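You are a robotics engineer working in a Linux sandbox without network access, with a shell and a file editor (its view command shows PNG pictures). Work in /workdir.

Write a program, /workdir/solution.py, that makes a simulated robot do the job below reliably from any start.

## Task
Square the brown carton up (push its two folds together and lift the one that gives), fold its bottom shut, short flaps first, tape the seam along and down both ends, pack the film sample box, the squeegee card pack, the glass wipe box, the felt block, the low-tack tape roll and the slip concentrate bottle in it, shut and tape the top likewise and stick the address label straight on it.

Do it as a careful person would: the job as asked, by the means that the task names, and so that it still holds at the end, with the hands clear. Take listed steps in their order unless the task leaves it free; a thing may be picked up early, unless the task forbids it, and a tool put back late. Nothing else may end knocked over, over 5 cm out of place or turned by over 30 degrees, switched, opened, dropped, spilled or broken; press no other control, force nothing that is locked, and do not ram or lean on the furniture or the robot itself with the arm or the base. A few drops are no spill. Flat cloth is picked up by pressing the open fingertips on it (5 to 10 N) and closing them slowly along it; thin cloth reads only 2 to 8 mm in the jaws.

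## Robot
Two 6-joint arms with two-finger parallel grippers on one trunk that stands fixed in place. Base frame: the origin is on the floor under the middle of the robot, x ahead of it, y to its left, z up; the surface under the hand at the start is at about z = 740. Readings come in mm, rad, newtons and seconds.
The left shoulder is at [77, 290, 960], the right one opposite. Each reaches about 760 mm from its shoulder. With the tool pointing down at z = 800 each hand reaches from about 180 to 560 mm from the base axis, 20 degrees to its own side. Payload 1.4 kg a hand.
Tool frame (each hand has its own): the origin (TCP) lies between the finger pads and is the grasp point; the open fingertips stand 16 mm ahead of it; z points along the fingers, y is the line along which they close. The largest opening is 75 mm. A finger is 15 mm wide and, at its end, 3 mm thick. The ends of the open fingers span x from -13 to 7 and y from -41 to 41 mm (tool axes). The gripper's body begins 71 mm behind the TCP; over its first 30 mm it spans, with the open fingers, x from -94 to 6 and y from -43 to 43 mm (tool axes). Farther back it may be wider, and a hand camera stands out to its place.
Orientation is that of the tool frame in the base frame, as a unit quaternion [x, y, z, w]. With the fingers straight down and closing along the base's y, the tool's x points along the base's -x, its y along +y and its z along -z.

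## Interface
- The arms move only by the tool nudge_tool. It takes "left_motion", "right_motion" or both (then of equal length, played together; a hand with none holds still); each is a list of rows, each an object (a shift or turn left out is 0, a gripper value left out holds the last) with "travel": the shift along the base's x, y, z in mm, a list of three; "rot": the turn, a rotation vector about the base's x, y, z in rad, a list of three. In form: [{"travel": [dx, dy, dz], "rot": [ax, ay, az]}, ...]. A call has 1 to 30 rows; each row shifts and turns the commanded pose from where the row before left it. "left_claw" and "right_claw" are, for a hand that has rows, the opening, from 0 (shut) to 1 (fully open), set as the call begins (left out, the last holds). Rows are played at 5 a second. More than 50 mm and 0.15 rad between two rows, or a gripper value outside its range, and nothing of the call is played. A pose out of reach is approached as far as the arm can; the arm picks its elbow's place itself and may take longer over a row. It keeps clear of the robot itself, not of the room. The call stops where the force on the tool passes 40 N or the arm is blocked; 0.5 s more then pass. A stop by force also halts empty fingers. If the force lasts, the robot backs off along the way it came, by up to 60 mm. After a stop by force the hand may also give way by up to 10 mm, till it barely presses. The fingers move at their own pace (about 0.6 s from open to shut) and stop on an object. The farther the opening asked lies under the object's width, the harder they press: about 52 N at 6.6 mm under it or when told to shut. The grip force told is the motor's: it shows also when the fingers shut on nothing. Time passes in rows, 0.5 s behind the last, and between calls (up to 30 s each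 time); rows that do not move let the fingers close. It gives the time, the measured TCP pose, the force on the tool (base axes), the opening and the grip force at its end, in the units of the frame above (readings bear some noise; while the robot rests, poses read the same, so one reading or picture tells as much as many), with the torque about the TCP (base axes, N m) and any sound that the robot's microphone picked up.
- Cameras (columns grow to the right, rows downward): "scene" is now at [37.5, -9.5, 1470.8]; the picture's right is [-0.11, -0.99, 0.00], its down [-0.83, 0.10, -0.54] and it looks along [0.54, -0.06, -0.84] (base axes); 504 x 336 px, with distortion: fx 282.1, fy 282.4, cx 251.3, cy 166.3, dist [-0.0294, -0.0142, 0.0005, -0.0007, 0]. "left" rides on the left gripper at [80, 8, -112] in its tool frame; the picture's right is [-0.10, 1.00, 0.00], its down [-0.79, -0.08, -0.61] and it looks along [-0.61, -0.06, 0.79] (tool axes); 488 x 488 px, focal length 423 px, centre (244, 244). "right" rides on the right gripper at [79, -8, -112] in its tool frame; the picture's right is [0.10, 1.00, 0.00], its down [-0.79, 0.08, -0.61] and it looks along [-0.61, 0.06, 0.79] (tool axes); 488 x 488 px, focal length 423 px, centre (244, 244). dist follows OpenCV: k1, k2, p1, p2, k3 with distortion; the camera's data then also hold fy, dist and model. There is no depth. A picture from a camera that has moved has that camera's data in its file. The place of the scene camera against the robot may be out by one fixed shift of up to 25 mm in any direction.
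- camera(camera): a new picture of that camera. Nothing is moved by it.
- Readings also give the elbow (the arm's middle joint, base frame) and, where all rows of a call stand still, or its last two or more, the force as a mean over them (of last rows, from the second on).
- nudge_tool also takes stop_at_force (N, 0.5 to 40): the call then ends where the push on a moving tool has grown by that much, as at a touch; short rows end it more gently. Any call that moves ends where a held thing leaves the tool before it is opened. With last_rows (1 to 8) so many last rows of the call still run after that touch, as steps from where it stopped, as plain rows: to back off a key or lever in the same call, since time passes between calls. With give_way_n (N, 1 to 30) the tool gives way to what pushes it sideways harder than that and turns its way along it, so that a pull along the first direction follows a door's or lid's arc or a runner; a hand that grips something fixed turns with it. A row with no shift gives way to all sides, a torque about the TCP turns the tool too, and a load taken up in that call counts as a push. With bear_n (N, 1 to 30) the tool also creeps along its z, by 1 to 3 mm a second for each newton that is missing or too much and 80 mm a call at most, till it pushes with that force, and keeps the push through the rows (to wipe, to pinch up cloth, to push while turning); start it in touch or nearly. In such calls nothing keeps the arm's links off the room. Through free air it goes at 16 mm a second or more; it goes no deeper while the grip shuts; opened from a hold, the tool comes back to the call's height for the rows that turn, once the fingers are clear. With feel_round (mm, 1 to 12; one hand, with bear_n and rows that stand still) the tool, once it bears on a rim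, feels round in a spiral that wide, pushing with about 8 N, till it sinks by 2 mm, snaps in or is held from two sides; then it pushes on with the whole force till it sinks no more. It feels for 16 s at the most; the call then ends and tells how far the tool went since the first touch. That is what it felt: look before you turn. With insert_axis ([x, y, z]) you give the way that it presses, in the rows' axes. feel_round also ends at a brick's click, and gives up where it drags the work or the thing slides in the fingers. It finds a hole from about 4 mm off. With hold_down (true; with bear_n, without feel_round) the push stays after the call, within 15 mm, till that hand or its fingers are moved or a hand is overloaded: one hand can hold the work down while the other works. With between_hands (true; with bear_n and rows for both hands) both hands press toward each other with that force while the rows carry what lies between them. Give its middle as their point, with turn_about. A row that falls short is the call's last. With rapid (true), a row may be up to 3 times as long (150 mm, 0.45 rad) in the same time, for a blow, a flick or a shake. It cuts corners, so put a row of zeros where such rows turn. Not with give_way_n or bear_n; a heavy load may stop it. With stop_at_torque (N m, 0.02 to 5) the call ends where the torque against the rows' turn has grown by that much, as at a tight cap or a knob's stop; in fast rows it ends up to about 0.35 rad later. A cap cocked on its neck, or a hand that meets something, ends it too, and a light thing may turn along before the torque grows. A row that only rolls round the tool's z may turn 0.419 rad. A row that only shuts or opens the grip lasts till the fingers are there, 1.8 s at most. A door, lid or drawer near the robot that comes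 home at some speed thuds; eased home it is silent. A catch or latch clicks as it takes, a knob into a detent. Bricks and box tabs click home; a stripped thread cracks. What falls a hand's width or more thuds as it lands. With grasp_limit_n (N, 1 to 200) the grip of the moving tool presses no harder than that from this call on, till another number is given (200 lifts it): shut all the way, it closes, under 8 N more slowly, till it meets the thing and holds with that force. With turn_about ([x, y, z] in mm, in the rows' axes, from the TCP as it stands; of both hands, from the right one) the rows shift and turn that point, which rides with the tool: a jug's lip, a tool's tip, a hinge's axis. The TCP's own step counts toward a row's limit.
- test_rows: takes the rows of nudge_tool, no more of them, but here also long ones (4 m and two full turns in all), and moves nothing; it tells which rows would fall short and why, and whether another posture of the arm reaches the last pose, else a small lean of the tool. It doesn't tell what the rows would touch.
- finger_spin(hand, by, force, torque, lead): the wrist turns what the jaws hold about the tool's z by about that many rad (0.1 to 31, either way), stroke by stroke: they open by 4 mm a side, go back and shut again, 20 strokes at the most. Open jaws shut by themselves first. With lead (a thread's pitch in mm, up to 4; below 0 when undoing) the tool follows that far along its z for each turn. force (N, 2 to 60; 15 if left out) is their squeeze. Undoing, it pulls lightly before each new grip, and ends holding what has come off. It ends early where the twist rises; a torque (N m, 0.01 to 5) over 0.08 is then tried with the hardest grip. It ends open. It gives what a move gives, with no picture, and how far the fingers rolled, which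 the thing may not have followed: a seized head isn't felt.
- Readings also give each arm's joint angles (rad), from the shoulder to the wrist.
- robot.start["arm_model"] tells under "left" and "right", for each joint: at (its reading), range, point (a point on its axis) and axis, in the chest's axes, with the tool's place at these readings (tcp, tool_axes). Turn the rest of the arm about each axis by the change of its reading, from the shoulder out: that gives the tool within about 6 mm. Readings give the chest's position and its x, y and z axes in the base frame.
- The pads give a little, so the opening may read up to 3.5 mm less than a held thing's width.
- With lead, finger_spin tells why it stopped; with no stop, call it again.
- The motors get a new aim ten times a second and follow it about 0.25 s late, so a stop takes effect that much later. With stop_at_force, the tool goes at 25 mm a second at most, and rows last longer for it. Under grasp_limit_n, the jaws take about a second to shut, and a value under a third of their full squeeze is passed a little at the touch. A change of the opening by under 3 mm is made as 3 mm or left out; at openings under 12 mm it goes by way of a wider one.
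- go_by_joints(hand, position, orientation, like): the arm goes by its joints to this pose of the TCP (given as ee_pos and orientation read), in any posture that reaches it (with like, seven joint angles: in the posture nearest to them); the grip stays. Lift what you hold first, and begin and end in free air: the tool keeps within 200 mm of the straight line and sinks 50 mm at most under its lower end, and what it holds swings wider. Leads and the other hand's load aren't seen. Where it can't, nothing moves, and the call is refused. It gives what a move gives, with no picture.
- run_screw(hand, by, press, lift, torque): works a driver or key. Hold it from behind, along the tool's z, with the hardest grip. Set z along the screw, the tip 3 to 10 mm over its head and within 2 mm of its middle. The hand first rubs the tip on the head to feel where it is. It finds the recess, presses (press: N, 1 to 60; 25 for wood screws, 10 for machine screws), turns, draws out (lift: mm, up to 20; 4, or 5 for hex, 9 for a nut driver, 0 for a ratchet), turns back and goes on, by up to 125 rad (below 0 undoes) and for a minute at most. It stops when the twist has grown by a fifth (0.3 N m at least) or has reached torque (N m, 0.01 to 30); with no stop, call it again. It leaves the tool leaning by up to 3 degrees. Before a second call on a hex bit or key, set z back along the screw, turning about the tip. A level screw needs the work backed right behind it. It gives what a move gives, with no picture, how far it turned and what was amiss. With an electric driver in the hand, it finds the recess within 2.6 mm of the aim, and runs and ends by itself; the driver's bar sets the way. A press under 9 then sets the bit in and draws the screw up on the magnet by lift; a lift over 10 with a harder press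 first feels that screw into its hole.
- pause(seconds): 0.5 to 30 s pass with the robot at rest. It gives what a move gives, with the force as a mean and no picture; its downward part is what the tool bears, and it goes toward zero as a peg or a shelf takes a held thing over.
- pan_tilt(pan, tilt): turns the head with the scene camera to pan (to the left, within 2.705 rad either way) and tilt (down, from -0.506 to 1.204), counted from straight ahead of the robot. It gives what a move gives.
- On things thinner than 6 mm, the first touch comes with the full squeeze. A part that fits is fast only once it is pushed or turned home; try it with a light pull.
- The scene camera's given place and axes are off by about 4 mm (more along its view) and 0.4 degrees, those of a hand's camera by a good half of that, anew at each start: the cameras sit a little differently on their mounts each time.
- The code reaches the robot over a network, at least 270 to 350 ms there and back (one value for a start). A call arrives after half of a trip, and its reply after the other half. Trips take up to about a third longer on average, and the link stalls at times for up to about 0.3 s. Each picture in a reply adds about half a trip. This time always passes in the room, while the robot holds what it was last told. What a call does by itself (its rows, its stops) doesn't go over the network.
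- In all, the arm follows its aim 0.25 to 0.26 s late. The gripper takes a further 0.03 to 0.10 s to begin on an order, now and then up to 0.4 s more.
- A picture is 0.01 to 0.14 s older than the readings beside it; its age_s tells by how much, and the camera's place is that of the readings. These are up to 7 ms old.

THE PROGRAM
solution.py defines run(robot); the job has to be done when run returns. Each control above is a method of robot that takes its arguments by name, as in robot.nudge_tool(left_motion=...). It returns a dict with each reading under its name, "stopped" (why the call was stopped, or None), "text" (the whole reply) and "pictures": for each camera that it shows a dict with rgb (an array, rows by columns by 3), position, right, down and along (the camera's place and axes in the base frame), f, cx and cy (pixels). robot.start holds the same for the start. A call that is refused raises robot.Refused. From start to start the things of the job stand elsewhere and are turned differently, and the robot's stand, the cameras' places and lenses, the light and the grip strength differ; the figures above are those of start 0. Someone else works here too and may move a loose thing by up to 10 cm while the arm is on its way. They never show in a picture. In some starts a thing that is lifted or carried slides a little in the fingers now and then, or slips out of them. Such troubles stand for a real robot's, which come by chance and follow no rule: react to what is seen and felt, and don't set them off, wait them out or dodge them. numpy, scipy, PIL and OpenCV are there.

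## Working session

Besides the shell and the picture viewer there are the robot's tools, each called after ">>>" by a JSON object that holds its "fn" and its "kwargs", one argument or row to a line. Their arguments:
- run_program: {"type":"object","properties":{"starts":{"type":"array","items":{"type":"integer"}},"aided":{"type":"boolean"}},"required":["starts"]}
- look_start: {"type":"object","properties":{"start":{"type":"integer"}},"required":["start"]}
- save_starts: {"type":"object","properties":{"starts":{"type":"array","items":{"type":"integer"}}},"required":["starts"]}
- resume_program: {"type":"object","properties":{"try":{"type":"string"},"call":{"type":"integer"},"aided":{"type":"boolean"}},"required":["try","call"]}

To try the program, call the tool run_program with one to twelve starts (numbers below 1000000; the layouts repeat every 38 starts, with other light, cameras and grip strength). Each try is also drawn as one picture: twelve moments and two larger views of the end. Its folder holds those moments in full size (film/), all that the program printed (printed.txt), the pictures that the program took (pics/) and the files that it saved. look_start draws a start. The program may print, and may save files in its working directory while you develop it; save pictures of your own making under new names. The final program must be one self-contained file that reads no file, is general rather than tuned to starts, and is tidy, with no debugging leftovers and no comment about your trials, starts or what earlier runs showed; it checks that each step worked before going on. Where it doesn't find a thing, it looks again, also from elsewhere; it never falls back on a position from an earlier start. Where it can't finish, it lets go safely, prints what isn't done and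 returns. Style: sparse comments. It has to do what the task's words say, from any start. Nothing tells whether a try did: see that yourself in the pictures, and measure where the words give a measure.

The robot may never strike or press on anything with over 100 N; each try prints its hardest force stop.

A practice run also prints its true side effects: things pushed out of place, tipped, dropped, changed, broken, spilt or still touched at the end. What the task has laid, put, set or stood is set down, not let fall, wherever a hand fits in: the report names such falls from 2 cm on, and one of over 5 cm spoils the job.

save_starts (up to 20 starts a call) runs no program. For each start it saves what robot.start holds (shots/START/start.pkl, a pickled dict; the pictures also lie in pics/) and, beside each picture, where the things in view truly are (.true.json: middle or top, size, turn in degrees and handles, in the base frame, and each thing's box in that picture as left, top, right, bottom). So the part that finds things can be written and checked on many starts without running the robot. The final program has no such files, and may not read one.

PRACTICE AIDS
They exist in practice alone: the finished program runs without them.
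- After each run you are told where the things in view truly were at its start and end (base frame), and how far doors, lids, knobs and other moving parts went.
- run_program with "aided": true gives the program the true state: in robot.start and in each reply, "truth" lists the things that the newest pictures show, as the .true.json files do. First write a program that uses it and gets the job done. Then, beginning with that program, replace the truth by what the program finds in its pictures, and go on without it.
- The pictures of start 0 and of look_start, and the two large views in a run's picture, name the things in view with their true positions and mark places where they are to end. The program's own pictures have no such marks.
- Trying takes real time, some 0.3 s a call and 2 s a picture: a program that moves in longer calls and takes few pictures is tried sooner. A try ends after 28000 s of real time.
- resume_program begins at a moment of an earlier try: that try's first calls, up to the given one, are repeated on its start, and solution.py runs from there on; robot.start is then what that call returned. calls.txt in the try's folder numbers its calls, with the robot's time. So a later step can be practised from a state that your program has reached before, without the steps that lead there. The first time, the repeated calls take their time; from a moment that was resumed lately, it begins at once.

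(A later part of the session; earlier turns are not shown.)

```bash
cd /workdir && cat src/bot.py
```

```text
# ---------------------------------------------------------------- motion

class Trouble(Exception):
    pass


TIP = vec(0, 0, 16)
STIFFNESS = vec(80, 80, 80, 10, 10, 10)
LAG = np.radians([0.25, 0.6, 0.55, 0.35, 0.5, 0.4])
PLAY = np.radians([0.16, 0.04, 0.02, 0.04, 0.04, 0.05])
FLEX = np.radians([0.0, -0.05, -0.03, -0.66, -0.95, -0.1])
# An arm's errors: joint zeros, extra flex of four joints, the shift and turn of its foot, and those of its camera.
SKEW_USUAL = np.r_[np.radians([0, 0.3, -0.15]), np.zeros(9), -1.7, 0, rad(-0.88), np.zeros(7)]
SKEW_SPREAD = np.r_[np.radians([0.4, 0.4, 0.35, 2.6, 1.3, 2.4, 0.015, 0.04, 0.15, 0.2]),
                    8, 2.5, 2, np.radians([0.2, 0.35, 0.25]), 1.6, 1.3, 4.5, np.radians([0.15, 0.1, 0.15])]


def small(x):
    return pose(x[:3], Rotation.from_rotvec(x[3:6]).as_matrix())


def twist(T):
    return np.r_[T[:3, 3], rotvec(T)]


def joint_axes(side, q):
    s = SIGN[side]
    shoulder, elbow, wrist, palm, T = arm_points(side, q)
    t = vec(s * math.sin(q[0]), math.cos(q[0]), 0)
    axes = np.array([-s * EZ, t, t, t, s * unit(np.cross(palm - wrist, t)), -s * T[:3, 2]])
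    return np.array([vec(60, s * 300, 960), shoulder, elbow, wrist, palm, palm]), axes, T


def torques(side, q, point, force):
    """Joint torques (N m) made by a force at a point."""
    origins, axes, _ = joint_axes(side, q)
    return (np.cross(point - origins, force) * axes).sum(1) / 1000


def own_weight(side, q):
    shoulder, elbow, wrist, palm, T = arm_points(side, q)
    origins, axes, _ = joint_axes(side, q)
    total = np.zeros(6)
    for count, mass, point in ((2, 1.2, (shoulder + elbow) / 2), (3, 1.0, (elbow + wrist) / 2), (4, 0.45, wrist),
                               (5, 0.4, palm), (6, 0.7, apply(T, (-38, 0, -95)))):
        total[:count] += (np.cross(point - origins, -9.81e-3 * mass * EZ) * axes).sum(1)[:count]
    return total


class Arm:
    """One arm: what it was told, and how its true pose differs from its readings."""

    def __init__(self, side, reading):
        self.side = side
        self.skew = SKEW_USUAL
        self.sent = reading
        self.way = np.zeros(6)
        self.trim = np.zeros(6)
        self.load = (0.0, np.zeros(3))
        self.press, self.contact = np.zeros(3), TIP
        self.opening, self.holds, self.taken = 75.0, np.zeros((0, 4)), None
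        self.aim = self.true(reading)

    def grasp(self, weight, centre, holds, opening):
        """Note a thing as held, with the pose and opening at which it can be set down again."""
        self.load, self.holds, self.taken = (weight, centre), holds, (self.aim, opening)

    def release(self):
        self.load, self.holds, self.taken = (0.0, np.zeros(3)), np.zeros((0, 4)), None

    def balls(self, Q, opening=None, skip=()):
        hand = hand_balls(self.side, self.opening if opening is None else opening, 'fingers' not in skip)
        return arm_balls(self.side, Q, hand if 'load' in skip else np.r_[hand, self.holds])

    def carried(self, q):
        """Joint torques from the thing in the hand and from the push that is asked for."""
        weight, centre = self.load
        if not weight and not self.press.any():
            return np.zeros(6)
        T = arm_points(self.side, q)[4]
        return torques(self.side, q, apply(T, centre), -weight * EZ) + torques(self.side, q, apply(T, self.contact), -self.press)

    def bent(self, q, skew, way):
        flex = FLEX + np.r_[0, skew[6:10], 0]
        return skew[:6] - flex * (own_weight(self.side, q) + self.carried(q)) - PLAY * way

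    def mount(self, skew):
        foot = pose((60, SIGN[self.side] * 300, 960))
        return foot @ small(skew[10:16]) @ inv(foot)

    def true(self, reading, skew=None, way=None):
        skew, way = self.skew if skew is None else skew, self.way if way is None else way
        q = solve_arm(self.side, reading)[0]
        bent = arm_points(self.side, q + self.bent(q, skew, way))[4]
        return self.mount(skew) @ bent @ inv(arm_points(self.side, q)[4]) @ reading

    def joints(self, T):
        """Motor angles that bring the tool truly to T, and their distance from the limits."""
        q, margin = solve_arm(self.side, inv(self.mount(self.skew)) @ T)
        reach = min(q[2] - FORE_BEND - 0.15, margin if q[2] <= FORE_BEND + 1e-6 else 9)
        q = q - self.bent(q, self.skew, self.way)
        return q, float(min((q - LOW).min(), (HIGH - q).min(), reach))

    def reached(self, q):
        return self.true(arm_points(self.side, q)[4])

    def order(self, T, press):
        """The pose to command next, with friction and load allowed for."""
        step = self.joints(T)[0] - self.joints(self.aim)[0]
        self.way = np.clip(self.way + step / rad(0.15), -1, 1)
        self.trim = self.trim * np.exp(-abs(step) / 0.12)
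        self.aim, self.press = T, press
        q = self.joints(T)[0]
        lead = np.clip(self.carried(q) / STIFFNESS, -0.43, 0.43)
        if press.any():
            lead *= min(1, 112 / (1 + norm(arm_points(self.side, q - lead)[4][:3, 3] - arm_points(self.side, q)[4][:3, 3])))
        q = q + LAG * self.way + self.trim - lead
        self.sent = arm_points(self.side, np.clip(q, LOW + 0.012, HIGH - 0.012))[4]
        return self.sent


class Bot:
    """Both arms, moved in true base coordinates."""

    def __init__(self, robot):
        self.robot = robot
        self.last = robot.start
        self.arm = {h: Arm(h, self.reading(h)) for h in SIDES}
        self.solids, self.shroud = {}, []
        self.heard = ''

    def reading(self, h):
        return pose(self.last[h + '_ee_pos'], Rotation.from_quat(self.last[h + '_orientation']).as_matrix())

    def at(self, h):
        return self.arm[h].true(self.reading(h))

    def aim(self, h):
        return self.arm[h].aim

    def width(self, h):
        return self.last[h + '_width']

    def error(self, h):
        return self.at(h)[:3, 3] - self.aim(h)[:3, 3]

    def push(self, h):
        """The outer force on the tool, from how far the joints stand off their aims."""
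        arm = self.arm[h]
        q = solve_arm(h, self.reading(h))[0]
        off = (q - solve_arm(h, arm.sent)[0] + LAG * arm.way) * STIFFNESS - arm.carried(q)
        point = apply(self.at(h), arm.contact)
        J = np.column_stack([torques(h, q, point, e) for e in np.eye(3)])
        noise = LAG * STIFFNESS
        return np.linalg.lstsq(J / noise[:, None], off / noise, rcond=None)[0] - arm.press

    def move(self, left=None, right=None, speed=180.0, spin=0.6, claw=None, rest=0, press=None, least=1, **options):
        """Play lists of poses, both hands in step; returns why it stopped early, or None."""
        paths = {h: [p] if isinstance(p, np.ndarray) else list(p) for h, p in zip(SIDES, (left, right)) if p is not None}
        for h in [*(claw or {}), *(press or {})]:
            paths.setdefault(h, [self.aim(h)])
        tracks = {h: [self.aim(h)] for h in paths}
        for k in range(max(len(p) for p in paths.values())):
            ends = {h: (tracks[h][-1], p[min(k, len(p) - 1)]) for h, p in paths.items()}
            n = max(max(norm(b[:3, 3] - a[:3, 3]) / speed, norm(rotvec(b @ inv(a))) / spin) for a, b in ends.values())
            n = max(1, math.ceil(5 * n - 1e-6), least)
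            for h, (a, b) in ends.items():
                tracks[h] += [blend(a, b, (i + 1) / n) for i in range(n)]
        for h, t in tracks.items():
            t += [t[-1]] * rest
            worst = min((self.arm[h].joints(T) for T in t), key=lambda a: a[1])
            if worst[1] < -0.01: print('  !! margin', h, round(worst[1], 2), [round(float(a), 2) for a in worst[0]]) #DEV
        count = len(next(iter(tracks.values()))) - 1
        chunk = math.ceil(count / math.ceil(count / 26))
        rise = np.minimum(np.arange(count + 1) / (count - rest), 1)[:, None]
        for h in tracks:
            now = self.arm[h].press
            tracks[h] = list(zip(tracks[h], now + rise * (np.asarray((press or {}).get(h, now)) - now)))
        for i in range(0, count, chunk):
            stop = self.play({h: t[i:i + chunk + 1] for h, t in tracks.items()}, claw or {}, options)
            if stop:
                return stop
        return None

    def play(self, tracks, claw, options):
        orders = {h: [self.arm[h].sent] + [self.arm[h].order(*step) for step in t[1:]] for h, t in tracks.items()}
        options = {'grasp_limit_n': 200, **options} if claw else options
        while len(next(iter(orders.values()))) > 1:
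            fine = {h: o[:1] for h, o in orders.items()}
            for k in range(len(next(iter(orders.values()))) - 1):
                n = max(max(norm(o[k + 1][:3, 3] - o[k][:3, 3]) / 49.5, norm(rotvec(o[k + 1] @ inv(o[k]))) / 0.149) for o in orders.values())
                n = max(1, math.ceil(n))
                for h, o in orders.items():
                    fine[h] += [blend(o[k], o[k + 1], (i + 1) / n) for i in range(n)]
            call = {h + '_motion': [{'travel': (B[:3, 3] - A[:3, 3]).tolist(), 'rot': rotvec(B @ inv(A)).tolist()}
                                    for A, B in zip(o[:30], o[1:31])] for h, o in fine.items()}
            call.update({h + '_claw': float(np.clip(w / 75.0, 0, 1)) for h, w in claw.items()})
            try:
                self.last = self.robot.nudge_tool(**call, **options)
            except self.robot.Refused as why:
                self.pause(0.5)
                self.last = {**self.last, 'stopped': 'refused: %s' % why}
            for h, w in claw.items():
                self.arm[h].opening = max(w, min(self.width(h), self.arm[h].opening))
            self.heard += ' '.join(re.findall(r'heard: ([^\n]*)', self.last['text']))
            self.log(tracks) #DEV
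            stop = self.last['stopped'] or ('out of reach' if 'out of reach' in self.last['text'] else None)
            if not stop and any(norm(self.push(h)) > 18 + norm(self.last[h + '_contact_force']) for h in SIDES):
                stop = 'the push gave way'
            if not stop:
                orders = {h: o[30:] for h, o in fine.items()}
            elif 'left the tool' in stop:
                lost = [h for h in tracks if self.arm[h].taken and OTHER[h] + ' hand' not in stop]
                if lost:
                    self.arm[lost[0]].release()
                    for h in tracks:
                        self.resync(h)
                    raise Trouble('a thing slipped out of the %s hand' % lost[0])
                row = int(re.search(r'row (\d+)', stop)[1])
                orders = {h: [self.reading(h)] + o[min(row, len(o) - 1):] for h, o in fine.items()}
            else:
                for h in SIDES if re.search('blocked|gave way', stop) else tracks:
                    self.resync(h)
                return stop
        return None

    def pause(self, seconds):
        self.last = self.robot.pause(seconds=seconds)

    def resync(self, h):
        arm = self.arm[h]
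        arm.sent, arm.way, arm.trim, arm.press = self.reading(h), np.zeros(6), np.zeros(6), np.zeros(3)
        arm.aim = self.at(h)

    def rebase(self, h):
        """In free air: if the hand is not where it was sent, take its orders to have been those that led to where it is."""
        arm = self.arm[h]
        if norm(self.error(h)) > 6:
            print('   rebase', h, self.error(h)) #DEV
            arm.aim, arm.trim = self.at(h), np.zeros(6)
            arm.order(arm.aim, np.zeros(3))

    def settle(self, *hands, within=1.5, tries=3):
        """In free air: trim the orders till the hands are where they were sent."""
        for _ in range(tries):
            off = [h for h in hands if norm(self.error(h)) > within]
            if not off:
                break
            for h in off:
                arm = self.arm[h]
                arm.trim = np.clip(arm.trim + 0.8 * (arm.joints(arm.aim)[0] - solve_arm(h, self.reading(h))[0]), -0.15, 0.15)
            self.move(**{h: self.aim(h) for h in off})

    def posture(self, h, T=None):
        return solve_arm(h, self.aim(h) if T is None else T)[0]

    def gaps(self, h, Q, skip=(), other=None, opening=None, instead=None):
        """Least distance of an arm from the room and from the other arm, for each posture."""
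        mine = centres, radii = self.arm[h].balls(Q, opening, skip)
        solids = [s for name, group in {**self.solids, **(instead or {})}.items() if name not in skip for s in group]
        gap = (distances(centres, solids) - radii).min(1)
        gap = np.minimum(gap, (distances(centres[:, 2:], BODY) - radii[2:]).min(1) - 5)
        gap = np.minimum(gap, ball_gaps((centres[:, :2], radii[:2]), (centres[:, 9:], radii[9:])))
        if 'table' not in skip:
            gap = np.minimum(gap, (centres[..., 2] - radii).min(1) - TABLE)
        if 'arm' not in skip:
            gap = np.minimum(gap, ball_gaps(mine, self.arm[OTHER[h]].balls(self.posture(OTHER[h]) if other is None else other)) - 5)
        return gap

    def merit(self, h, poses, enough=25.0, **how):
        """How well an arm can take these poses, in mm of clearance; negative where it cannot."""
        solved = [self.arm[h].joints(T) for T in poses]
        slack = min(m for _, m in solved) - 0.03
        if slack < 0:
            return 100 * slack - 100
        return min(float(self.gaps(h, np.array([self.posture(h, T) for T in poses]), **how).min()), 200 * slack, enough)

    def reachable(self, h, T):
        """The pose drawn towards the arm's foot as far as is needed to reach it."""
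        poses = [shifted(T, k * unit(foot(h) - T[:3, 3]) * (1, 1, 0)) for k in range(0, 140, 10)]
        return next((U for U in poses if self.arm[h].joints(U)[1] > 0.03), T)

    def travel(self, left=None, right=None, claw=None, speed=240.0):
        """Go to poses through free air, round whatever is known to stand in the way."""
        goals = {h: T for h, T in zip(SIDES, (left, right)) if T is not None}
        claw = claw or {}
        ends = {h: (self.posture(h), self.posture(h, T)) for h, T in goals.items()}

        def test(h, other, clear):
            opening = max(self.arm[h].opening, claw.get(h, 0))

            def room(Q):
                centres, radii = self.arm[h].balls(Q, opening)
                return np.array([self.gaps(h, Q, other=other, opening=opening), (distances(centres, self.shroud) - radii).min(1) + 15])
            (a, b), need = ends[h], room(np.array(ends[h])).T[..., None] - 1
            limit = min(0.12, *[(np.minimum(q - LOW, HIGH - q)).min() - 1e-3 for q in ends[h]])

            def free(Q):
                least = np.minimum(*[k + 0.2 * np.linalg.norm((Q - q) * REACH, axis=1) for k, q in zip(need, (a, b))])
                inside = (np.minimum(Q - LOW, HIGH - Q).min(1) > limit) & (Q[:, 2] > min(0.5, a[2], b[2]) - 1e-3)
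                return inside & (room(Q) > np.minimum(clear, least)).all(0)
            return free
        for clear, order in itertools.product((28, 10, 0), itertools.permutations(goals)):
            ways, other = {}, None
            for h in order:
                blocked = self.gaps(h, ends[h][1], skip=[*self.solids, 'table'], other=other)[0] < -3
                ways[h] = None if blocked else find_way(*ends[h], test(h, other, clear))
                other = ends[h][1]
            if all(ways.values()):
                break
        else:
            raise Trouble('no free way for the %s arm' % ' and '.join(goals))
        paths = {h: self.rows_along(h, ways[h], goals[h], speed) for h in order}
        moves = [{h: path} for h, path in paths.items()]
        if len(paths) == 2:
            n = max(map(len, paths.values()))
            both = {h: p + p[-1:] * (n - len(p)) for h, p in paths.items()}
            gaps = ball_gaps(*[self.arm[h].balls(np.array([self.posture(h, T) for T in p])) for h, p in both.items()])
            if gaps.min() > min(50.0, gaps[0] - 1, gaps[-1] - 1):
                moves = [both]
        for move in moves:
            stop = self.move(**move, claw={h: w for h, w in claw.items() if h in move}, speed=245, spin=0.745)
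            if stop:
                raise Trouble('an arm was stopped on its way: ' + stop)

    def rows_along(self, h, way, goal, speed):
        """Poses a row apart along a joint-space path, easing off at its corners."""
        poses = []
        for a, b in zip(way, way[1:]):
            Ts = [arm_points(h, q)[4] for q in np.linspace(a, b, 9)]
            n = 8 * max(max(norm(B[:3, 3] - A[:3, 3]), 300 * norm(rotvec(B @ inv(A)))) for A, B in zip(Ts, Ts[1:])) / (0.17 * speed)
            steps = np.linspace(0, 1, math.ceil(n + 1e-6) + 1)[1:]
            poses += [arm_points(h, a + (b - a) * t)[4] for t in steps]
        return poses[:-1] + [goal]
```

```bash
cd /workdir && grep -n "CK\|TROUBLE" runs/071_start42/log.txt | head -60; awk '/CK gun bottom/,/CK fold and tape the bottom/' runs/071_start42/log.txt | cut -c1-130; awk '/CK gun top/,0' runs/071_start42/log.txt | cut -c1-130 | head -50
```

```text
11:CK look round 108s call +53 cpu 17
16:CK plan the work 108s call +53 cpu 35
33:CK make room 194s call +88 cpu 38
56:CK square the carton up 265s call +123 cpu 43
65:CK stand it bottom up 296s call +136 cpu 46
68:CK shut bottom 303s call +138 cpu 47
76:CK shut bottom 330s call +150 cpu 49
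83:CK shut bottom 368s call +162 cpu 51
91:CK shut bottom 401s call +176 cpu 53
109:CK shut bottom 484s call +212 cpu 59
115:CK gun bottom 525s call +236 cpu 60
120:CK held 544s call +247 cpu 61
146:CK side 608s call +279 cpu 62
153:CK down 620s call +284 cpu 62
161:CK fold and tape the bottom 660s call +300 cpu 64
188:CK turn it over 739s call +336 cpu 76
196:CK glass wipe box 781s call +358 cpu 79
204:CK low-tack tape roll 813s call +374 cpu 81
212:CK squeegee card pack 856s call +397 cpu 84
223:CK film sample box 914s call +427 cpu 88
231:CK felt block 948s call +445 cpu 91
242:CK slip concentrate bottle 1008s call +479 cpu 95
275:CK move it to be taped 1117s call +531 cpu 116
278:CK shut top 1124s call +533 cpu 117
286:CK shut top 1154s call +547 cpu 119
293:CK shut top 1193s call +560 cpu 121
301:CK shut top 1222s call +571 cpu 123
319:CK shut top 1284s call +601 cpu 129
326:CK shut top 1318s call +618 cpu 132
333:CK shut top 1355s call +636 cpu 135
347:CK shut top 1416s call +666 cpu 143
365:CK shut top 1504s call +704 cpu 149
376:CK gun top 1547s call +727 cpu 154
381:CK held 1562s call +735 cpu 156
392:CK trouble 1579s call +746 cpu 156
399:CK shut top 1605s call +759 cpu 158
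402:CK gun top 1623s call +767 cpu 159
407:CK held 1639s call +775 cpu 161
417:CK trouble 1654s call +785 cpu 161
424:CK shut top 1680s call +798 cpu 163
427:CK gun top 1699s call +807 cpu 164
432:CK held 1718s call +818 cpu 165
443:CK trouble 1733s call +827 cpu 166
450:CK shut top 1758s call +840 cpu 168
453:CK gun top 1777s call +849 cpu 168
458:CK held 1795s call +860 cpu 170
469:CK trouble 1811s call +870 cpu 170
CK gun bottom 525s call +236 cpu 60
survey v53 534s 0.90 0.99 63 at 430,-93,866 y-42 sh89 | err [0 0 0] r[0 0 0] sh0 Fb50/52 Bb46/47 Lb90/87 Rb94/95
   seam held 544s box 427,-90,866 yaw-42 sh89 Bb90 Fb90 Lb90 Rb95 | l e-7,6,4 F-3,2,19 r e-3,-2,-7 F0,0,-1 
survey v54 544s 0.89 0.98 54 at 428,-92,866 y-41 sh89 | err [-1 -1  0] r[0 0 0] sh0 Fb90/90 Bb90/90 Lb90/90 Rb90/?
   gun held v55 w 21.8
CK held 544s call +247 cpu 61
  roll (-125.5, -58.0) [-125.    1.  -59.] F [-0. -0. -2.] box 427,-90,866 yaw-42
  roll (-125.5, -58.0) [-126.   -1.  -58.] F [-6. -1. -1.] box 427,-90,866 yaw-42
   INHAND [554.9] red tape [ 48. -16.  -9.] -> [ 50. -18. -10.] w21.8
   >> [554.9] heard: rip
  roll (-125.5, -25) [-125.    0.  -25.] F [-6. -1. -1.] box 427,-90,866 yaw-42
   >> [557.9] heard: rip
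  roll (-125.5, -9) [-125.    2.   -9.] F [-5.  0. -2.] box 427,-90,866 yaw-42
  roll (-125.5, -9) [-125.   -1.   -7.] F [-1. -0. -1.] box 427,-90,866 yaw-42
  roll (-103, 15) [-101.    1.   18.] F [-0. -1. -1.] box 427,-90,866 yaw-42
   >> [568.9] heard: rip
  roll (-102, 12) [-103.    1.   10.] F [-1. -0.  5.] box 427,-90,866 yaw-42
   >> [572.5] heard: rip
  roll (-85, 12) [-84.   1.  10.] F [-1.  0.  5.] box 427,-90,866 yaw-42
   >> [575.2] heard: rip
   >> [576.5] heard: rip
  roll (-45, 12) [-47.  -0.  10.] F [-1. -0.  7.] box 427,-90,866 yaw-42
   >> [579.4] heard: rip
   >> [580.7] heard: rip
  roll (8, 12) [ 2. -1. 12.] F [-1. -1.  8.] box 427,-90,866 yaw-42
   >> [592.8] heard: rip, rip
   >> [594.1] heard: rip
  roll (60, 12) [59. -2. 12.] F [-1.  1.  8.] box 427,-90,866 yaw-42
   >> [598.5] heard: rip, rip
  roll (102, 12) [101.   2.  12.] F [ 1.  3. 10.] box 427,-90,866 yaw-42
   choose hold the carton [23.9, 0, 120, 55, 120]
CK side 608s call +279 cpu 62
  roll (103, 12) [100.   1.  11.] F [1. 2. 3.] box 427,-91,866 yaw-43
  roll (127.5, -10) [128.   1. -11.] F [3. 4. 5.] box 427,-91,866 yaw-43
   >> [616.6] heard: rip
  roll (125.5, -10) [122.   1. -10.] F [7. 3. 5.] box 427,-91,866 yaw-43
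   >> [619.6] heard: rip
  roll (125.5, -58.0) [121.  -1. -55.] F [7. 2. 5.] box 427,-91,866 yaw-43
CK down 620s call +284 cpu 62
   >> [621.2] heard: snap
  roll (128.7, -58.0) [124.   1. -59.] F [5. 3. 5.] box 427,-91,866 yaw-43
  roll (150.5, -58.0) [151.   2. -59.] F [2. 4. 5.] box 427,-91,866 yaw-43
   INHAND [637.3] red tape [ 50. -18. -10.] -> [ 47. -18.  -7.] w21.8
   INHAND [647.0] red tape [ 47. -18.  -7.] -> [ 50. -17.  -9.] w21.8
survey v56 660s 0.94 0.99 79 at 429,-94,866 y-42 sh89 | err [0 0 0] r[0 0 1] sh1 Fb90/90 Bb90/? Lb90/? Rb90/?
   tape shown v56 True 1.0 65
CK fold and tape the bottom 660s call +300 cpu 64
CK gun top 1547s call +727 cpu 154
survey v129 1556s 0.88 0.99 50 at 424,-87,794 y-43 sh89 | err [-1  0  2] r[0 0 0] sh1 Ft45/45 Bt50/53 Lt90/87 Rt85/89
   seam held 1562s box 422,-85,792 yaw-44 sh88 Fb90 Bt90 Ft90 Lt90 | l e-4,7,1 F-3,3,20 r e-3,1,-1 F0,-1,1 
survey v130 1562s 0.91 0.98 45 at 423,-87,794 y-43 sh89 | err [-1 -1  2] r[0 0 1] sh1 Ft90/90 Bt90/90 Lt90/90 Rt90/?
   gun held v131 w 21.8
CK held 1562s call +735 cpu 156
  roll (-125.5, -58.0) [-126.   -0.  -59.] F [-0.  1.  1.] box 422,-85,792 yaw-44
   >> [1571.6] heard: rip
  roll (-125.5, -58.0) [-126.   -2.  -57.] F [-5. -0.  1.] box 422,-85,792 yaw-44
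   INHAND [1573.5] red tape [ 50. -16.  -6.] -> [ 51. -18.  -8.] w21.8
   >> [1573.5] heard: snap, rip
  roll (-125.5, -25) [-124.   -2.  -25.] F [-5. -1.  0.] box 422,-85,792 yaw-44
   >> [1576.5] heard: rip
  roll (-125.5, -9) [-126.    1.   -8.] F [-5.  1.  0.] box 422,-85,792 yaw-44
  roll (-125.5, -9) [-128.   -0.   -9.] F [-0.  1.  1.] box 422,-85,792 yaw-44
fold and tape the top: the tape has not taken
CK trouble 1579s call +746 cpu 156
   >> [1589.9] heard: snap
survey v133 1605s 0.86 0.96 74 at 423,-87,794 y-43 sh89 | err [-1  0  2] r[0 0 0] sh1 Ft90/? Bt90/53 Lt90/? Rt90/?
   poster [737.23, -71.4, -0.01, 0.51, 422.53, 304.59]
survey v134 1605s 0.85 0.96 73 at 423,-87,794 y-43 sh89 | err [-1  0  2] r[0 0 0] sh1 Ft90/? Bt90/53 Lt90/? Rt90/?
   tape shown v134 True 0.0 41
survey v135 1605s 0.96 0.95 100 at 423,-87,794 y-43 sh89 | err [-1  0  2] r[0 0 0] sh1 Ft52/? Bt50/53 Lt90/? Rt90/?
CK shut top 1605s call +759 cpu 158
   confirm v136 0.86 0.94 [ 445. -530.  769.]
   gun gripped w21.8 1621s box 423,-86,792 yaw-44 sh88  | l e-1,-2,-1 F0,0,0 r e0,-1,-1 F1,-1,-1 
CK gun top 1623s call +767 cpu 159
survey v137 1632s 0.89 0.99 50 at 423,-86,794 y-43 sh89 | err [-1  1  2] r[0 0 0] sh1 Ft52/52 Bt50/53 Lt90/88 Rt90/89
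   seam held 1639s box 422,-84,792 yaw-44 sh88 Fb90 Bt90 Ft90 Lt90 | l e-8,6,1 F-3,3,20 r e-3,0,-1 F-1,-1,0 
survey v138 1639s 0.91 0.99 42 at 423,-86,794 y-43 sh89 | err [-1 -1  2] r[0 0 0] sh1 Ft90/90 Bt90/90 Lt90/90 Rt90/?
   gun held v139 w 21.8
CK held 1639s call +775 cpu 161
  roll (-125.5, -58.0) [-126.    0.  -59.] F [-1.  2.  0.] box 422,-84,792 yaw-44
   >> [1647.2] heard: rip
  roll (-125.5, -58.0) [-126.   -2.  -57.] F [-6.  1.  0.] box 422,-84,792 yaw-44
   >> [1649.1] heard: snap, rip
  roll (-125.5, -25) [-125.   -0.  -25.] F [-6.  0.  0.] box 422,-84,792 yaw-44
   >> [1651.9] heard: rip
  roll (-125.5, -9) [-125.    1.   -9.] F [-5.  1. -0.] box 422,-84,792 yaw-44
  roll (-125.5, -9) [-125.    1.  -10.] F [-1.  1.  0.] box 422,-84,792 yaw-44
fold and tape the top: the tape has not taken
CK trouble 1654s call +785 cpu 161
   >> [1665.2] heard: snap
survey v141 1680s 0.86 0.96 75 at 422,-86,794 y-44 sh89 | err [-1  0  2] r[0 0 0] sh1 Ft90/? Bt90/53 Lt90/? Rt90/?
   poster [737.14, -71.41, -0.01, 0.51, 422.55, 304.51]
survey v142 1680s 0.86 0.96 75 at 422,-86,794 y-44 sh89 | err [-1  0  2] r[0 0 0] sh1 Ft90/? Bt90/53 Lt90/? Rt90/?
   tape shown v142 True 0.0 39
survey v143 1680s 0.95 0.96 100 at 423,-86,794 y-43 sh89 | err [-1  0  2] r[0 0 0] sh1 Ft52/? Bt50/53 Lt90/? Rt90/?
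CK shut top 1680s call +798 cpu 163
   confirm v144 0.86 0.93 [ 444. -531.  769.]
```

```bash
cd /workdir && awk '/CK gun bottom/,0' runs/071_start38/log.txt | cut -c1-130 | head -34; for s in 42 43 45 46; do echo $s; grep -h "roll (8, 12)\|roll (-45" runs/071_start$s/log.txt | cut -c1-100; done
```

```text
CK gun bottom 670s call +333 cpu 69
   INHAND [679.2] red tape [ 51. -15.  -7.] -> [ 50. -19.  -7.] w21.8
survey v70 679s 0.89 0.99 60 at 440,-99,866 y-41 sh89 | err [1 1 0] r[0 0 0] sh-1 Fb48/52 Bb47/47 Lb90/87 Rb94/?
   seam held 687s box 433,-95,866 yaw-41 sh90 Bb90 Fb90 Lb90 | l e-3,4,5 F-2,2,19 r e0,0,-8 F1,1,-3 
survey v71 687s 0.89 0.99 56 at 437,-99,866 y-41 sh88 | err [0 0 0] r[0 0 0] sh-1 Fb90/90 Bb90/90 Lb90/90 Rb90/?
   gun held v72 w 21.8
CK held 687s call +343 cpu 70
  roll (-125.5, -58.0) [-124.    1.  -58.] F [ 0. -1. -2.] box 433,-95,866 yaw-41
   INHAND [695.5] red tape [ 50. -19.  -7.] -> [ 54. -19. -10.] w21.8
  roll (-125.5, -58.0) [-125.   -1.  -57.] F [-5. -2. -2.] box 433,-95,866 yaw-41
   >> [697.3] heard: rip
  roll (-125.5, -25) [-125.    0.  -28.] F [-6. -2. -3.] box 433,-95,866 yaw-41
   >> [699.4] heard: rip
  roll (-125.5, -9) [-125.    1.   -7.] F [-5. -1. -3.] box 433,-95,866 yaw-41
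  roll (-125.5, -9) [-125.    2.  -12.] F [-0. -1. -2.] box 433,-95,866 yaw-41
  roll (-103, 15) [-100.    1.   15.] F [ 0. -1. -2.] box 433,-95,866 yaw-41
   >> [707.2] heard: rip
  roll (-102, 12) [-103.   -2.   13.] F [-0. -1.  4.] box 433,-95,866 yaw-41
   >> [709.5] heard: rip
  roll (-85, 12) [-86.  -1.  14.] F [-1. -1.  5.] box 433,-95,866 yaw-41
   >> [713.4] heard: rip
   >> [714.7] heard: rip
  roll (-45, 12) [-50.  -0.  15.] F [-1. -2.  5.] box 433,-95,866 yaw-41
   >> [717.8] heard: rip
  roll (8, 12) [-10.  -6.  16.] F [-1. -3.  6.] box 433,-95,866 yaw-41
fold and tape the bottom: the roller has left its track
CK trouble 718s call +360 cpu 71
   INHAND [723.1] red tape [ 54. -19. -10.] -> [ 58. -20.  -8.] w21.8
   >> [728.4] heard: snap
   INHAND [733.1] red tape [ 58. -20.  -8.] -> [ 59. -15.  -8.] w21.8
survey v74 744s 0.94 0.99 90 at 441,-101,866 y-41 sh89 | err [2 0 0] r[ 0  0 -1] sh2 Fb90/90 Bb90/? Lb90/? Rb90/?
   poster [738.8, -126.22, 0.01, 0.52, 422.98, 303.3]
   stock v74 glass 1.69 [436 194] err [ 1. -2.] -2
   stock v74 low-t 1.84 [481 291] err [ 0. -3.] 0
42
  roll (-45, 12) [-47.  -0.  10.] F [-1. -0.  7.] box 427,-90,866 yaw-42
  roll (8, 12) [ 2. -1. 12.] F [-1. -1.  8.] box 427,-90,866 yaw-42
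43
  roll (-45, 12) [-46.  -0.  14.] F [-1. -0.  7.] box 427,-90,866 yaw-41
  roll (8, 12) [ 7.  0. 15.] F [-1. -1.  8.] box 427,-90,866 yaw-41
45
  roll (-45, 12) [-45.   0.  12.] F [-0.  0.  8.] box 430,-86,866 yaw-44
  roll (8, 12) [ 8. -1. 14.] F [-0.  0. 10.] box 430,-86,866 yaw-44
46
  roll (-45, 12) [-50.  -2.  17.] F [-1. -3.  5.] box 431,-91,866 yaw-43
  roll (8, 12) [-11.  -7.  18.] F [-1. -3.  7.] box 431,-91,866 yaw-43
  roll (-45, 12) [-47.  -0.  14.] F [-1. -3.  5.] box 433,-90,866 yaw-43
  roll (8, 12) [ 3. -1. 15.] F [-1. -4.  6.] box 433,-90,866 yaw-43
```

```bash
cd /workdir && cat src/plan.py src/turn.py
```

```text
# ---------------------------------------------------------------- laying out the work

def standing(x, y, yaw, end):
    """The square carton on the table with one end up; with the top up its bottom is shut."""
    box = Carton(level(x, y, yaw) @ pose(R=rot(EY, math.pi * (end == 'bottom'))), math.pi / 2)
    box.flaps.update({(wall, 'bottom'): math.pi / 2 * (end == 'top') for wall in RIM})
    return box.settled()


def lazy_best(rough, exact):
    """The best of (bound, item) options by a costly score that never exceeds the bound."""
    best = (-1e3, None)
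    for bound, item in sorted(rough, key=lambda o: -o[0])[:60]:
        if bound > best[0]:
            best = max(best, (exact(bound, item), item), key=rating)
    return best


class Planning:
    @contextlib.contextmanager
    def supposing(self, box, without=(), gun=False):
        """Plan as if the carton stood elsewhere and the named things were gone, or the gun in the hand."""
        b, arm = self.bot, self.bot.arm['right']
        kept = self.box, b.solids, arm.holds
        self.box, arm.holds = box, gun_balls(WORK_GRIP) if gun else arm.holds
        b.solids = {**{name: group for name, group in b.solids.items() if name not in without}, 'carton': box.solids()}
        try:
            yield
        finally:
            self.box, b.solids, arm.holds = kept

    def on_table(self, points):
        return min((points[:, :2] - np.maximum(self.bounds[0], (200, -900))).min(), (self.bounds[1] - points[:, :2]).min()) - 10

    def standing_room(self, box, overhang):
        points = beads(box.solids(), 50)[:, :3]
        fixed = [solid for name in ('poster', 'feeder') for solid in self.bot.solids.get(name, [])]
        return min(distances(points, fixed).min() - 25, self.on_table(points) + overhang, 25)

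    def choose_spots(self):
        """Choose where the carton is to stand for folding and taping, and where for packing."""
        b, loose = self.bot, ['gun'] + [good.name for good in self.goods]

        def toll(spot):
            return 0.07 * norm((spot - (425, -85, rad(138))) * (1, 1, 250))

        def roughly(spot):
            with self.supposing(standing(*spot, 'top'), loose, gun=True):
                room = b.merit('right', self.tape_path(self.seam('top')), skip=['arm', 'carton'], opening=22)
                return min(room, self.standing_room(self.box, 40), 18) - toll(spot), spot

        def thoroughly(bound, spot):
            with self.supposing(standing(*spot, 'top'), loose, gun=True):
                S = self.seam('top')
                room = min(max(way[0] for way in self.side_hold(S)) + 8, b.merit('left', [self.seam_hold(S, 80)], skip=['arm', 'carton']))
            with self.supposing(standing(*spot, 'top'), loose):
                for wall in SHORT if room > -10 else []:
                    room = min(room, max(way[0] for way in self.soles(wall, 'top', SIDES, [0])) + 14)
            return min(bound, room - toll(spot))
        spots = [vec(x, y, rad(a)) for x in range(405, 526, 20) for y in range(-145, 40, 20) for a in (126, 132, 138, 144, 151)]
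        self.tape_spot, = self.choose([lazy_best(map(roughly, spots), thoroughly)], 'tape the carton here', -15)

        def packing():
            for bearing in np.radians(range(-44, -14, 3)):
                spot = vec(60 + 413 * math.cos(bearing), 300 + 413 * math.sin(bearing), bearing + math.pi)
                yield self.standing_room(standing(*spot, 'top'), 75) - 0.3 * abs(deg(bearing) + 39), spot
        self.pack_spot, = self.choose(packing(), 'pack the carton here', -15)
        self.flat_goal = self.flat_spot(loose[1:])
        print('   spots', self.flat_goal * (1, 1, 57.3), self.tape_spot * (1, 1, 57.3), self.pack_spot * (1, 1, 57.3)) #DEV

    def work_zone(self):
        """Balls that fill the room which the carton and the hands have yet to sweep."""
        boxes, stations, balls = [standing(*self.pack_spot, 'top')], [self.tape_spot], []
        if self.box.shear < rad(70):
            here, F = place_of(self.box.pose), self.ground(lying(*self.flat_goal).pose)
            boxes += [lying(*(here + t * self.flat_change(self.flat_goal))) for t in np.linspace(0, 1, 5)] + [lying_on(F, a) for a in (90, 140)]
            stations.append(F[:3, 3])
            for h, T in (('left', prop(8, 25)), ('left', prop(8, 40)), ('left', shifted(prop(8, 40), (-35, 0, 12))), ('right', raiser(16, 2))):
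                hand = hand_balls(h, 0)
                balls.append(np.c_[apply(F @ T, hand[:, :3]), hand[:, 3]])
        if 'top' not in self.done and self.upper_end() != 'top':
            boxes += [standing(*(self.tape_spot + t * (self.pack_spot - self.tape_spot)), 'top') for t in (0.3, 0.6)]
            balls.append([(*spot[:2], TABLE + 50, 160) for spot in np.linspace(stations[0], stations[-1], 4)])
        return np.concatenate(balls + [beads(box.solids(), 30) for box in boxes])

    def off_work(self, solids):
        return (distances(self.zone[:, :3], solids) - self.zone[:, 3]).min() - 12

    def within_reach(self, good):
        """Whether the left hand could get at a good with the carton standing ready to be packed."""
        with self.supposing(standing(*self.pack_spot, 'top'), [other.name for other in self.goods]):
            return self.best_grip(good)[0] > -4 or any(way[0] > -1 for way in self.drags(good))

    def clear_table(self):
        """Move those goods aside that lie in the carton's way, or that the left hand could not get at later."""
        failed, fine = collections.Counter(), set()
        for _ in range(24):
            self.zone, amiss = self.work_zone(), []
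            for good in self.waiting():
                if failed[good.name] < 3 and good.pose.tobytes() not in fine:
                    if self.off_work([good.solid()]) > 0 and self.within_reach(good):
                        fine.add(good.pose.tobytes())
                    else:
                        amiss.append((min(self.best_grip(good)[0], 0) + 0.02 * good.pose[1, 3] - 100 * failed[good.name], good))
            if not amiss:
                return
            good = max(amiss, key=rating)[1]
            print('   clearing', good.name, good.pose[:2, 3]) #DEV
            try:
                if failed[good.name] == 1:
                    self.drag(good, aside=True)
                else:
                    self.shift_good(good, 15)
            except Trouble as why:
                print('   clearing failed:', why) #DEV
                self.hands_off()
                self.take_stock()
                failed[good.name] += 1


# ---------------------------------------------------------------- moving the carton

class Turning:
    def clasps(self, path, spot, axis):
        """Ways to hold the carton between two fingertips on a line through spot, along a path of poses."""
        b, box = self.bot, self.box
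        half = (LENGTH * axis[0] + WIDTH * axis[1]) / 2 + BOARD
        marks = path[::max(1, (len(path) - 1) // 3)]
        rooms = [{'carton': [(T @ inv(box.pose) @ P, size) for P, size in box.solids()]} for T in marks]
        side = np.sign(sum(T[:3, :3] @ axis for T in marks) @ (-0.2, 1, 0))

        def tips(h, poses, lean, off, roll, gap):
            n = axis * side * SIGN[h]
            return [pointed(apply(T, spot + n * (half + gap)), leaning(heading_of(T[:3, :3] @ -n) + rad(off), rad(lean), rad(roll))) for T in poses]

        def options(h):
            for way in itertools.product((20, 35, 50, 65, 75), (0, -20, 20, -40, 40), range(-180, 180, 30)):
                score = 25.0
                for T, room in zip(tips(h, marks, *way, 0), rooms):
                    score = min(score, b.merit(h, [T], skip=['arm', 'fingers'], opening=0, instead=room)) if score > 0 else score
                if score > 0:
                    score = min(score, b.merit(h, tips(h, [path[0], path[-1]], *way, 30), skip=['arm', 'carton'], opening=0) + 10)
                yield score - 0.04 * abs(way[1]) + 0.03 * way[0], way
        best = {h: max(options(h), key=rating) for h in SIDES}
        self.clasp_note = best #DEV
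        return min(score for score, _ in best.values()), lambda h, poses, gap: tips(h, poses, *best[h][1], gap)

    def lead(self, path, tips, force, speed):
        b = self.bot

        def squeeze(T, f):
            inward = {h: unit(tips(h, [T], 0)[0][:3, 3] - tips(h, [T], 1)[0][:3, 3]) for h in SIDES}
            return {h: f * inward[h] for h in SIDES}
        self.together(**{h: tips(h, path[:1], 30)[0] for h in SIDES}, claw={'left': 0, 'right': 0})
        if self.stirred():
            return
        b.move(**{h: tips(h, path[:1], 12) for h in SIDES}, speed=60)
        b.settle(*SIDES)
        b.move(**{h: tips(h, path[:1], 2) for h in SIDES}, speed=25)
        b.move(press=squeeze(path[0], force), least=8)
        self.note('clasped') #DEV
        done = 0
        for done in range(2, len(path), 2):
            part = path[done - 1:done + 1]
            stop = b.move(**{h: tips(h, part, 2) for h in SIDES}, press=squeeze(part[-1], force), speed=speed)
            self.tipnote() #DEV
            if stop or norm(b.error('left') - b.error('right')) > 30:
                break
        b.move(press=squeeze(path[done], 0), least=8)
        b.move(**{h: tips(h, [path[done]], 30) for h in SIDES}, speed=50)
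        self.resurvey([self.box.moved(T) for T in (path[-1], path[0], path[done])])

    def tumble(self, veer):
        """Poses in which the carton is lifted by a pivot, swings over on it and is set down on a long wall; and that pivot."""
        B = self.box.pose
        ahead = B[:3, 1] * np.sign(B[:3, 1] @ (1, 0.5, 0))
        pivot, path = B[:3, 3] - 50 * ahead - 5 * EZ, []
        for angle, on, up in ((0, 0, 0), (10, 6, 20), (20, 12, 37), (30, 18, 50), (40, 24, 59), (55, 30, 66), (65, 55, 50), (75, 75, 28), (90, 85, 5)):
            T = turned(turned(B, np.cross(EZ, ahead), rad(angle), pivot), EZ, veer * min(angle / 55, 1), pivot)
            path.append(shifted(T, on * rot(EZ, veer) @ ahead + up * EZ))
        return path, apply(inv(B), pivot)

    def lay_down(self):
        """Tip the carton, which stands on its top flaps, away from the robot onto a long wall."""
        for last in (False, True):
            ways = [(*self.clasps(path, pivot, EX), path) for path, pivot in map(self.tumble, (rad(-15), rad(-30)))]
            if last or max(way[0] for way in ways) > 6:
                break
            self.bring(vec(max(430, self.bounds[0, 0] + 115), -80, rad(122)))
        tips, path = self.choose(ways, 'lay the carton down', -4)
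        self.lead(path, tips, 11.0, 35)

    def move_box(self, goal):
        """Slide the standing carton to another place between two fingertips."""
        B = self.box.pose
        path = [blend(B, goal, t) for t in np.linspace(0, 1, 5)]
        step = abs((goal[:3, 3] - B[:3, 3]) @ B[:3, :3])
        ways = [(*self.clasps(path, spot, axis), axis) for spot, axis in ((vec(0, 45, 0), EX), (vec(0, -45, 0), EX), (vec(0, 0, 0), EY))]
        tips, = self.choose([(score + 10 * (step @ axis) / (norm(step) + 1), tips) for score, tips, axis in ways], 'move the carton')
        self.lead(path, tips, 7.0, 40)
```

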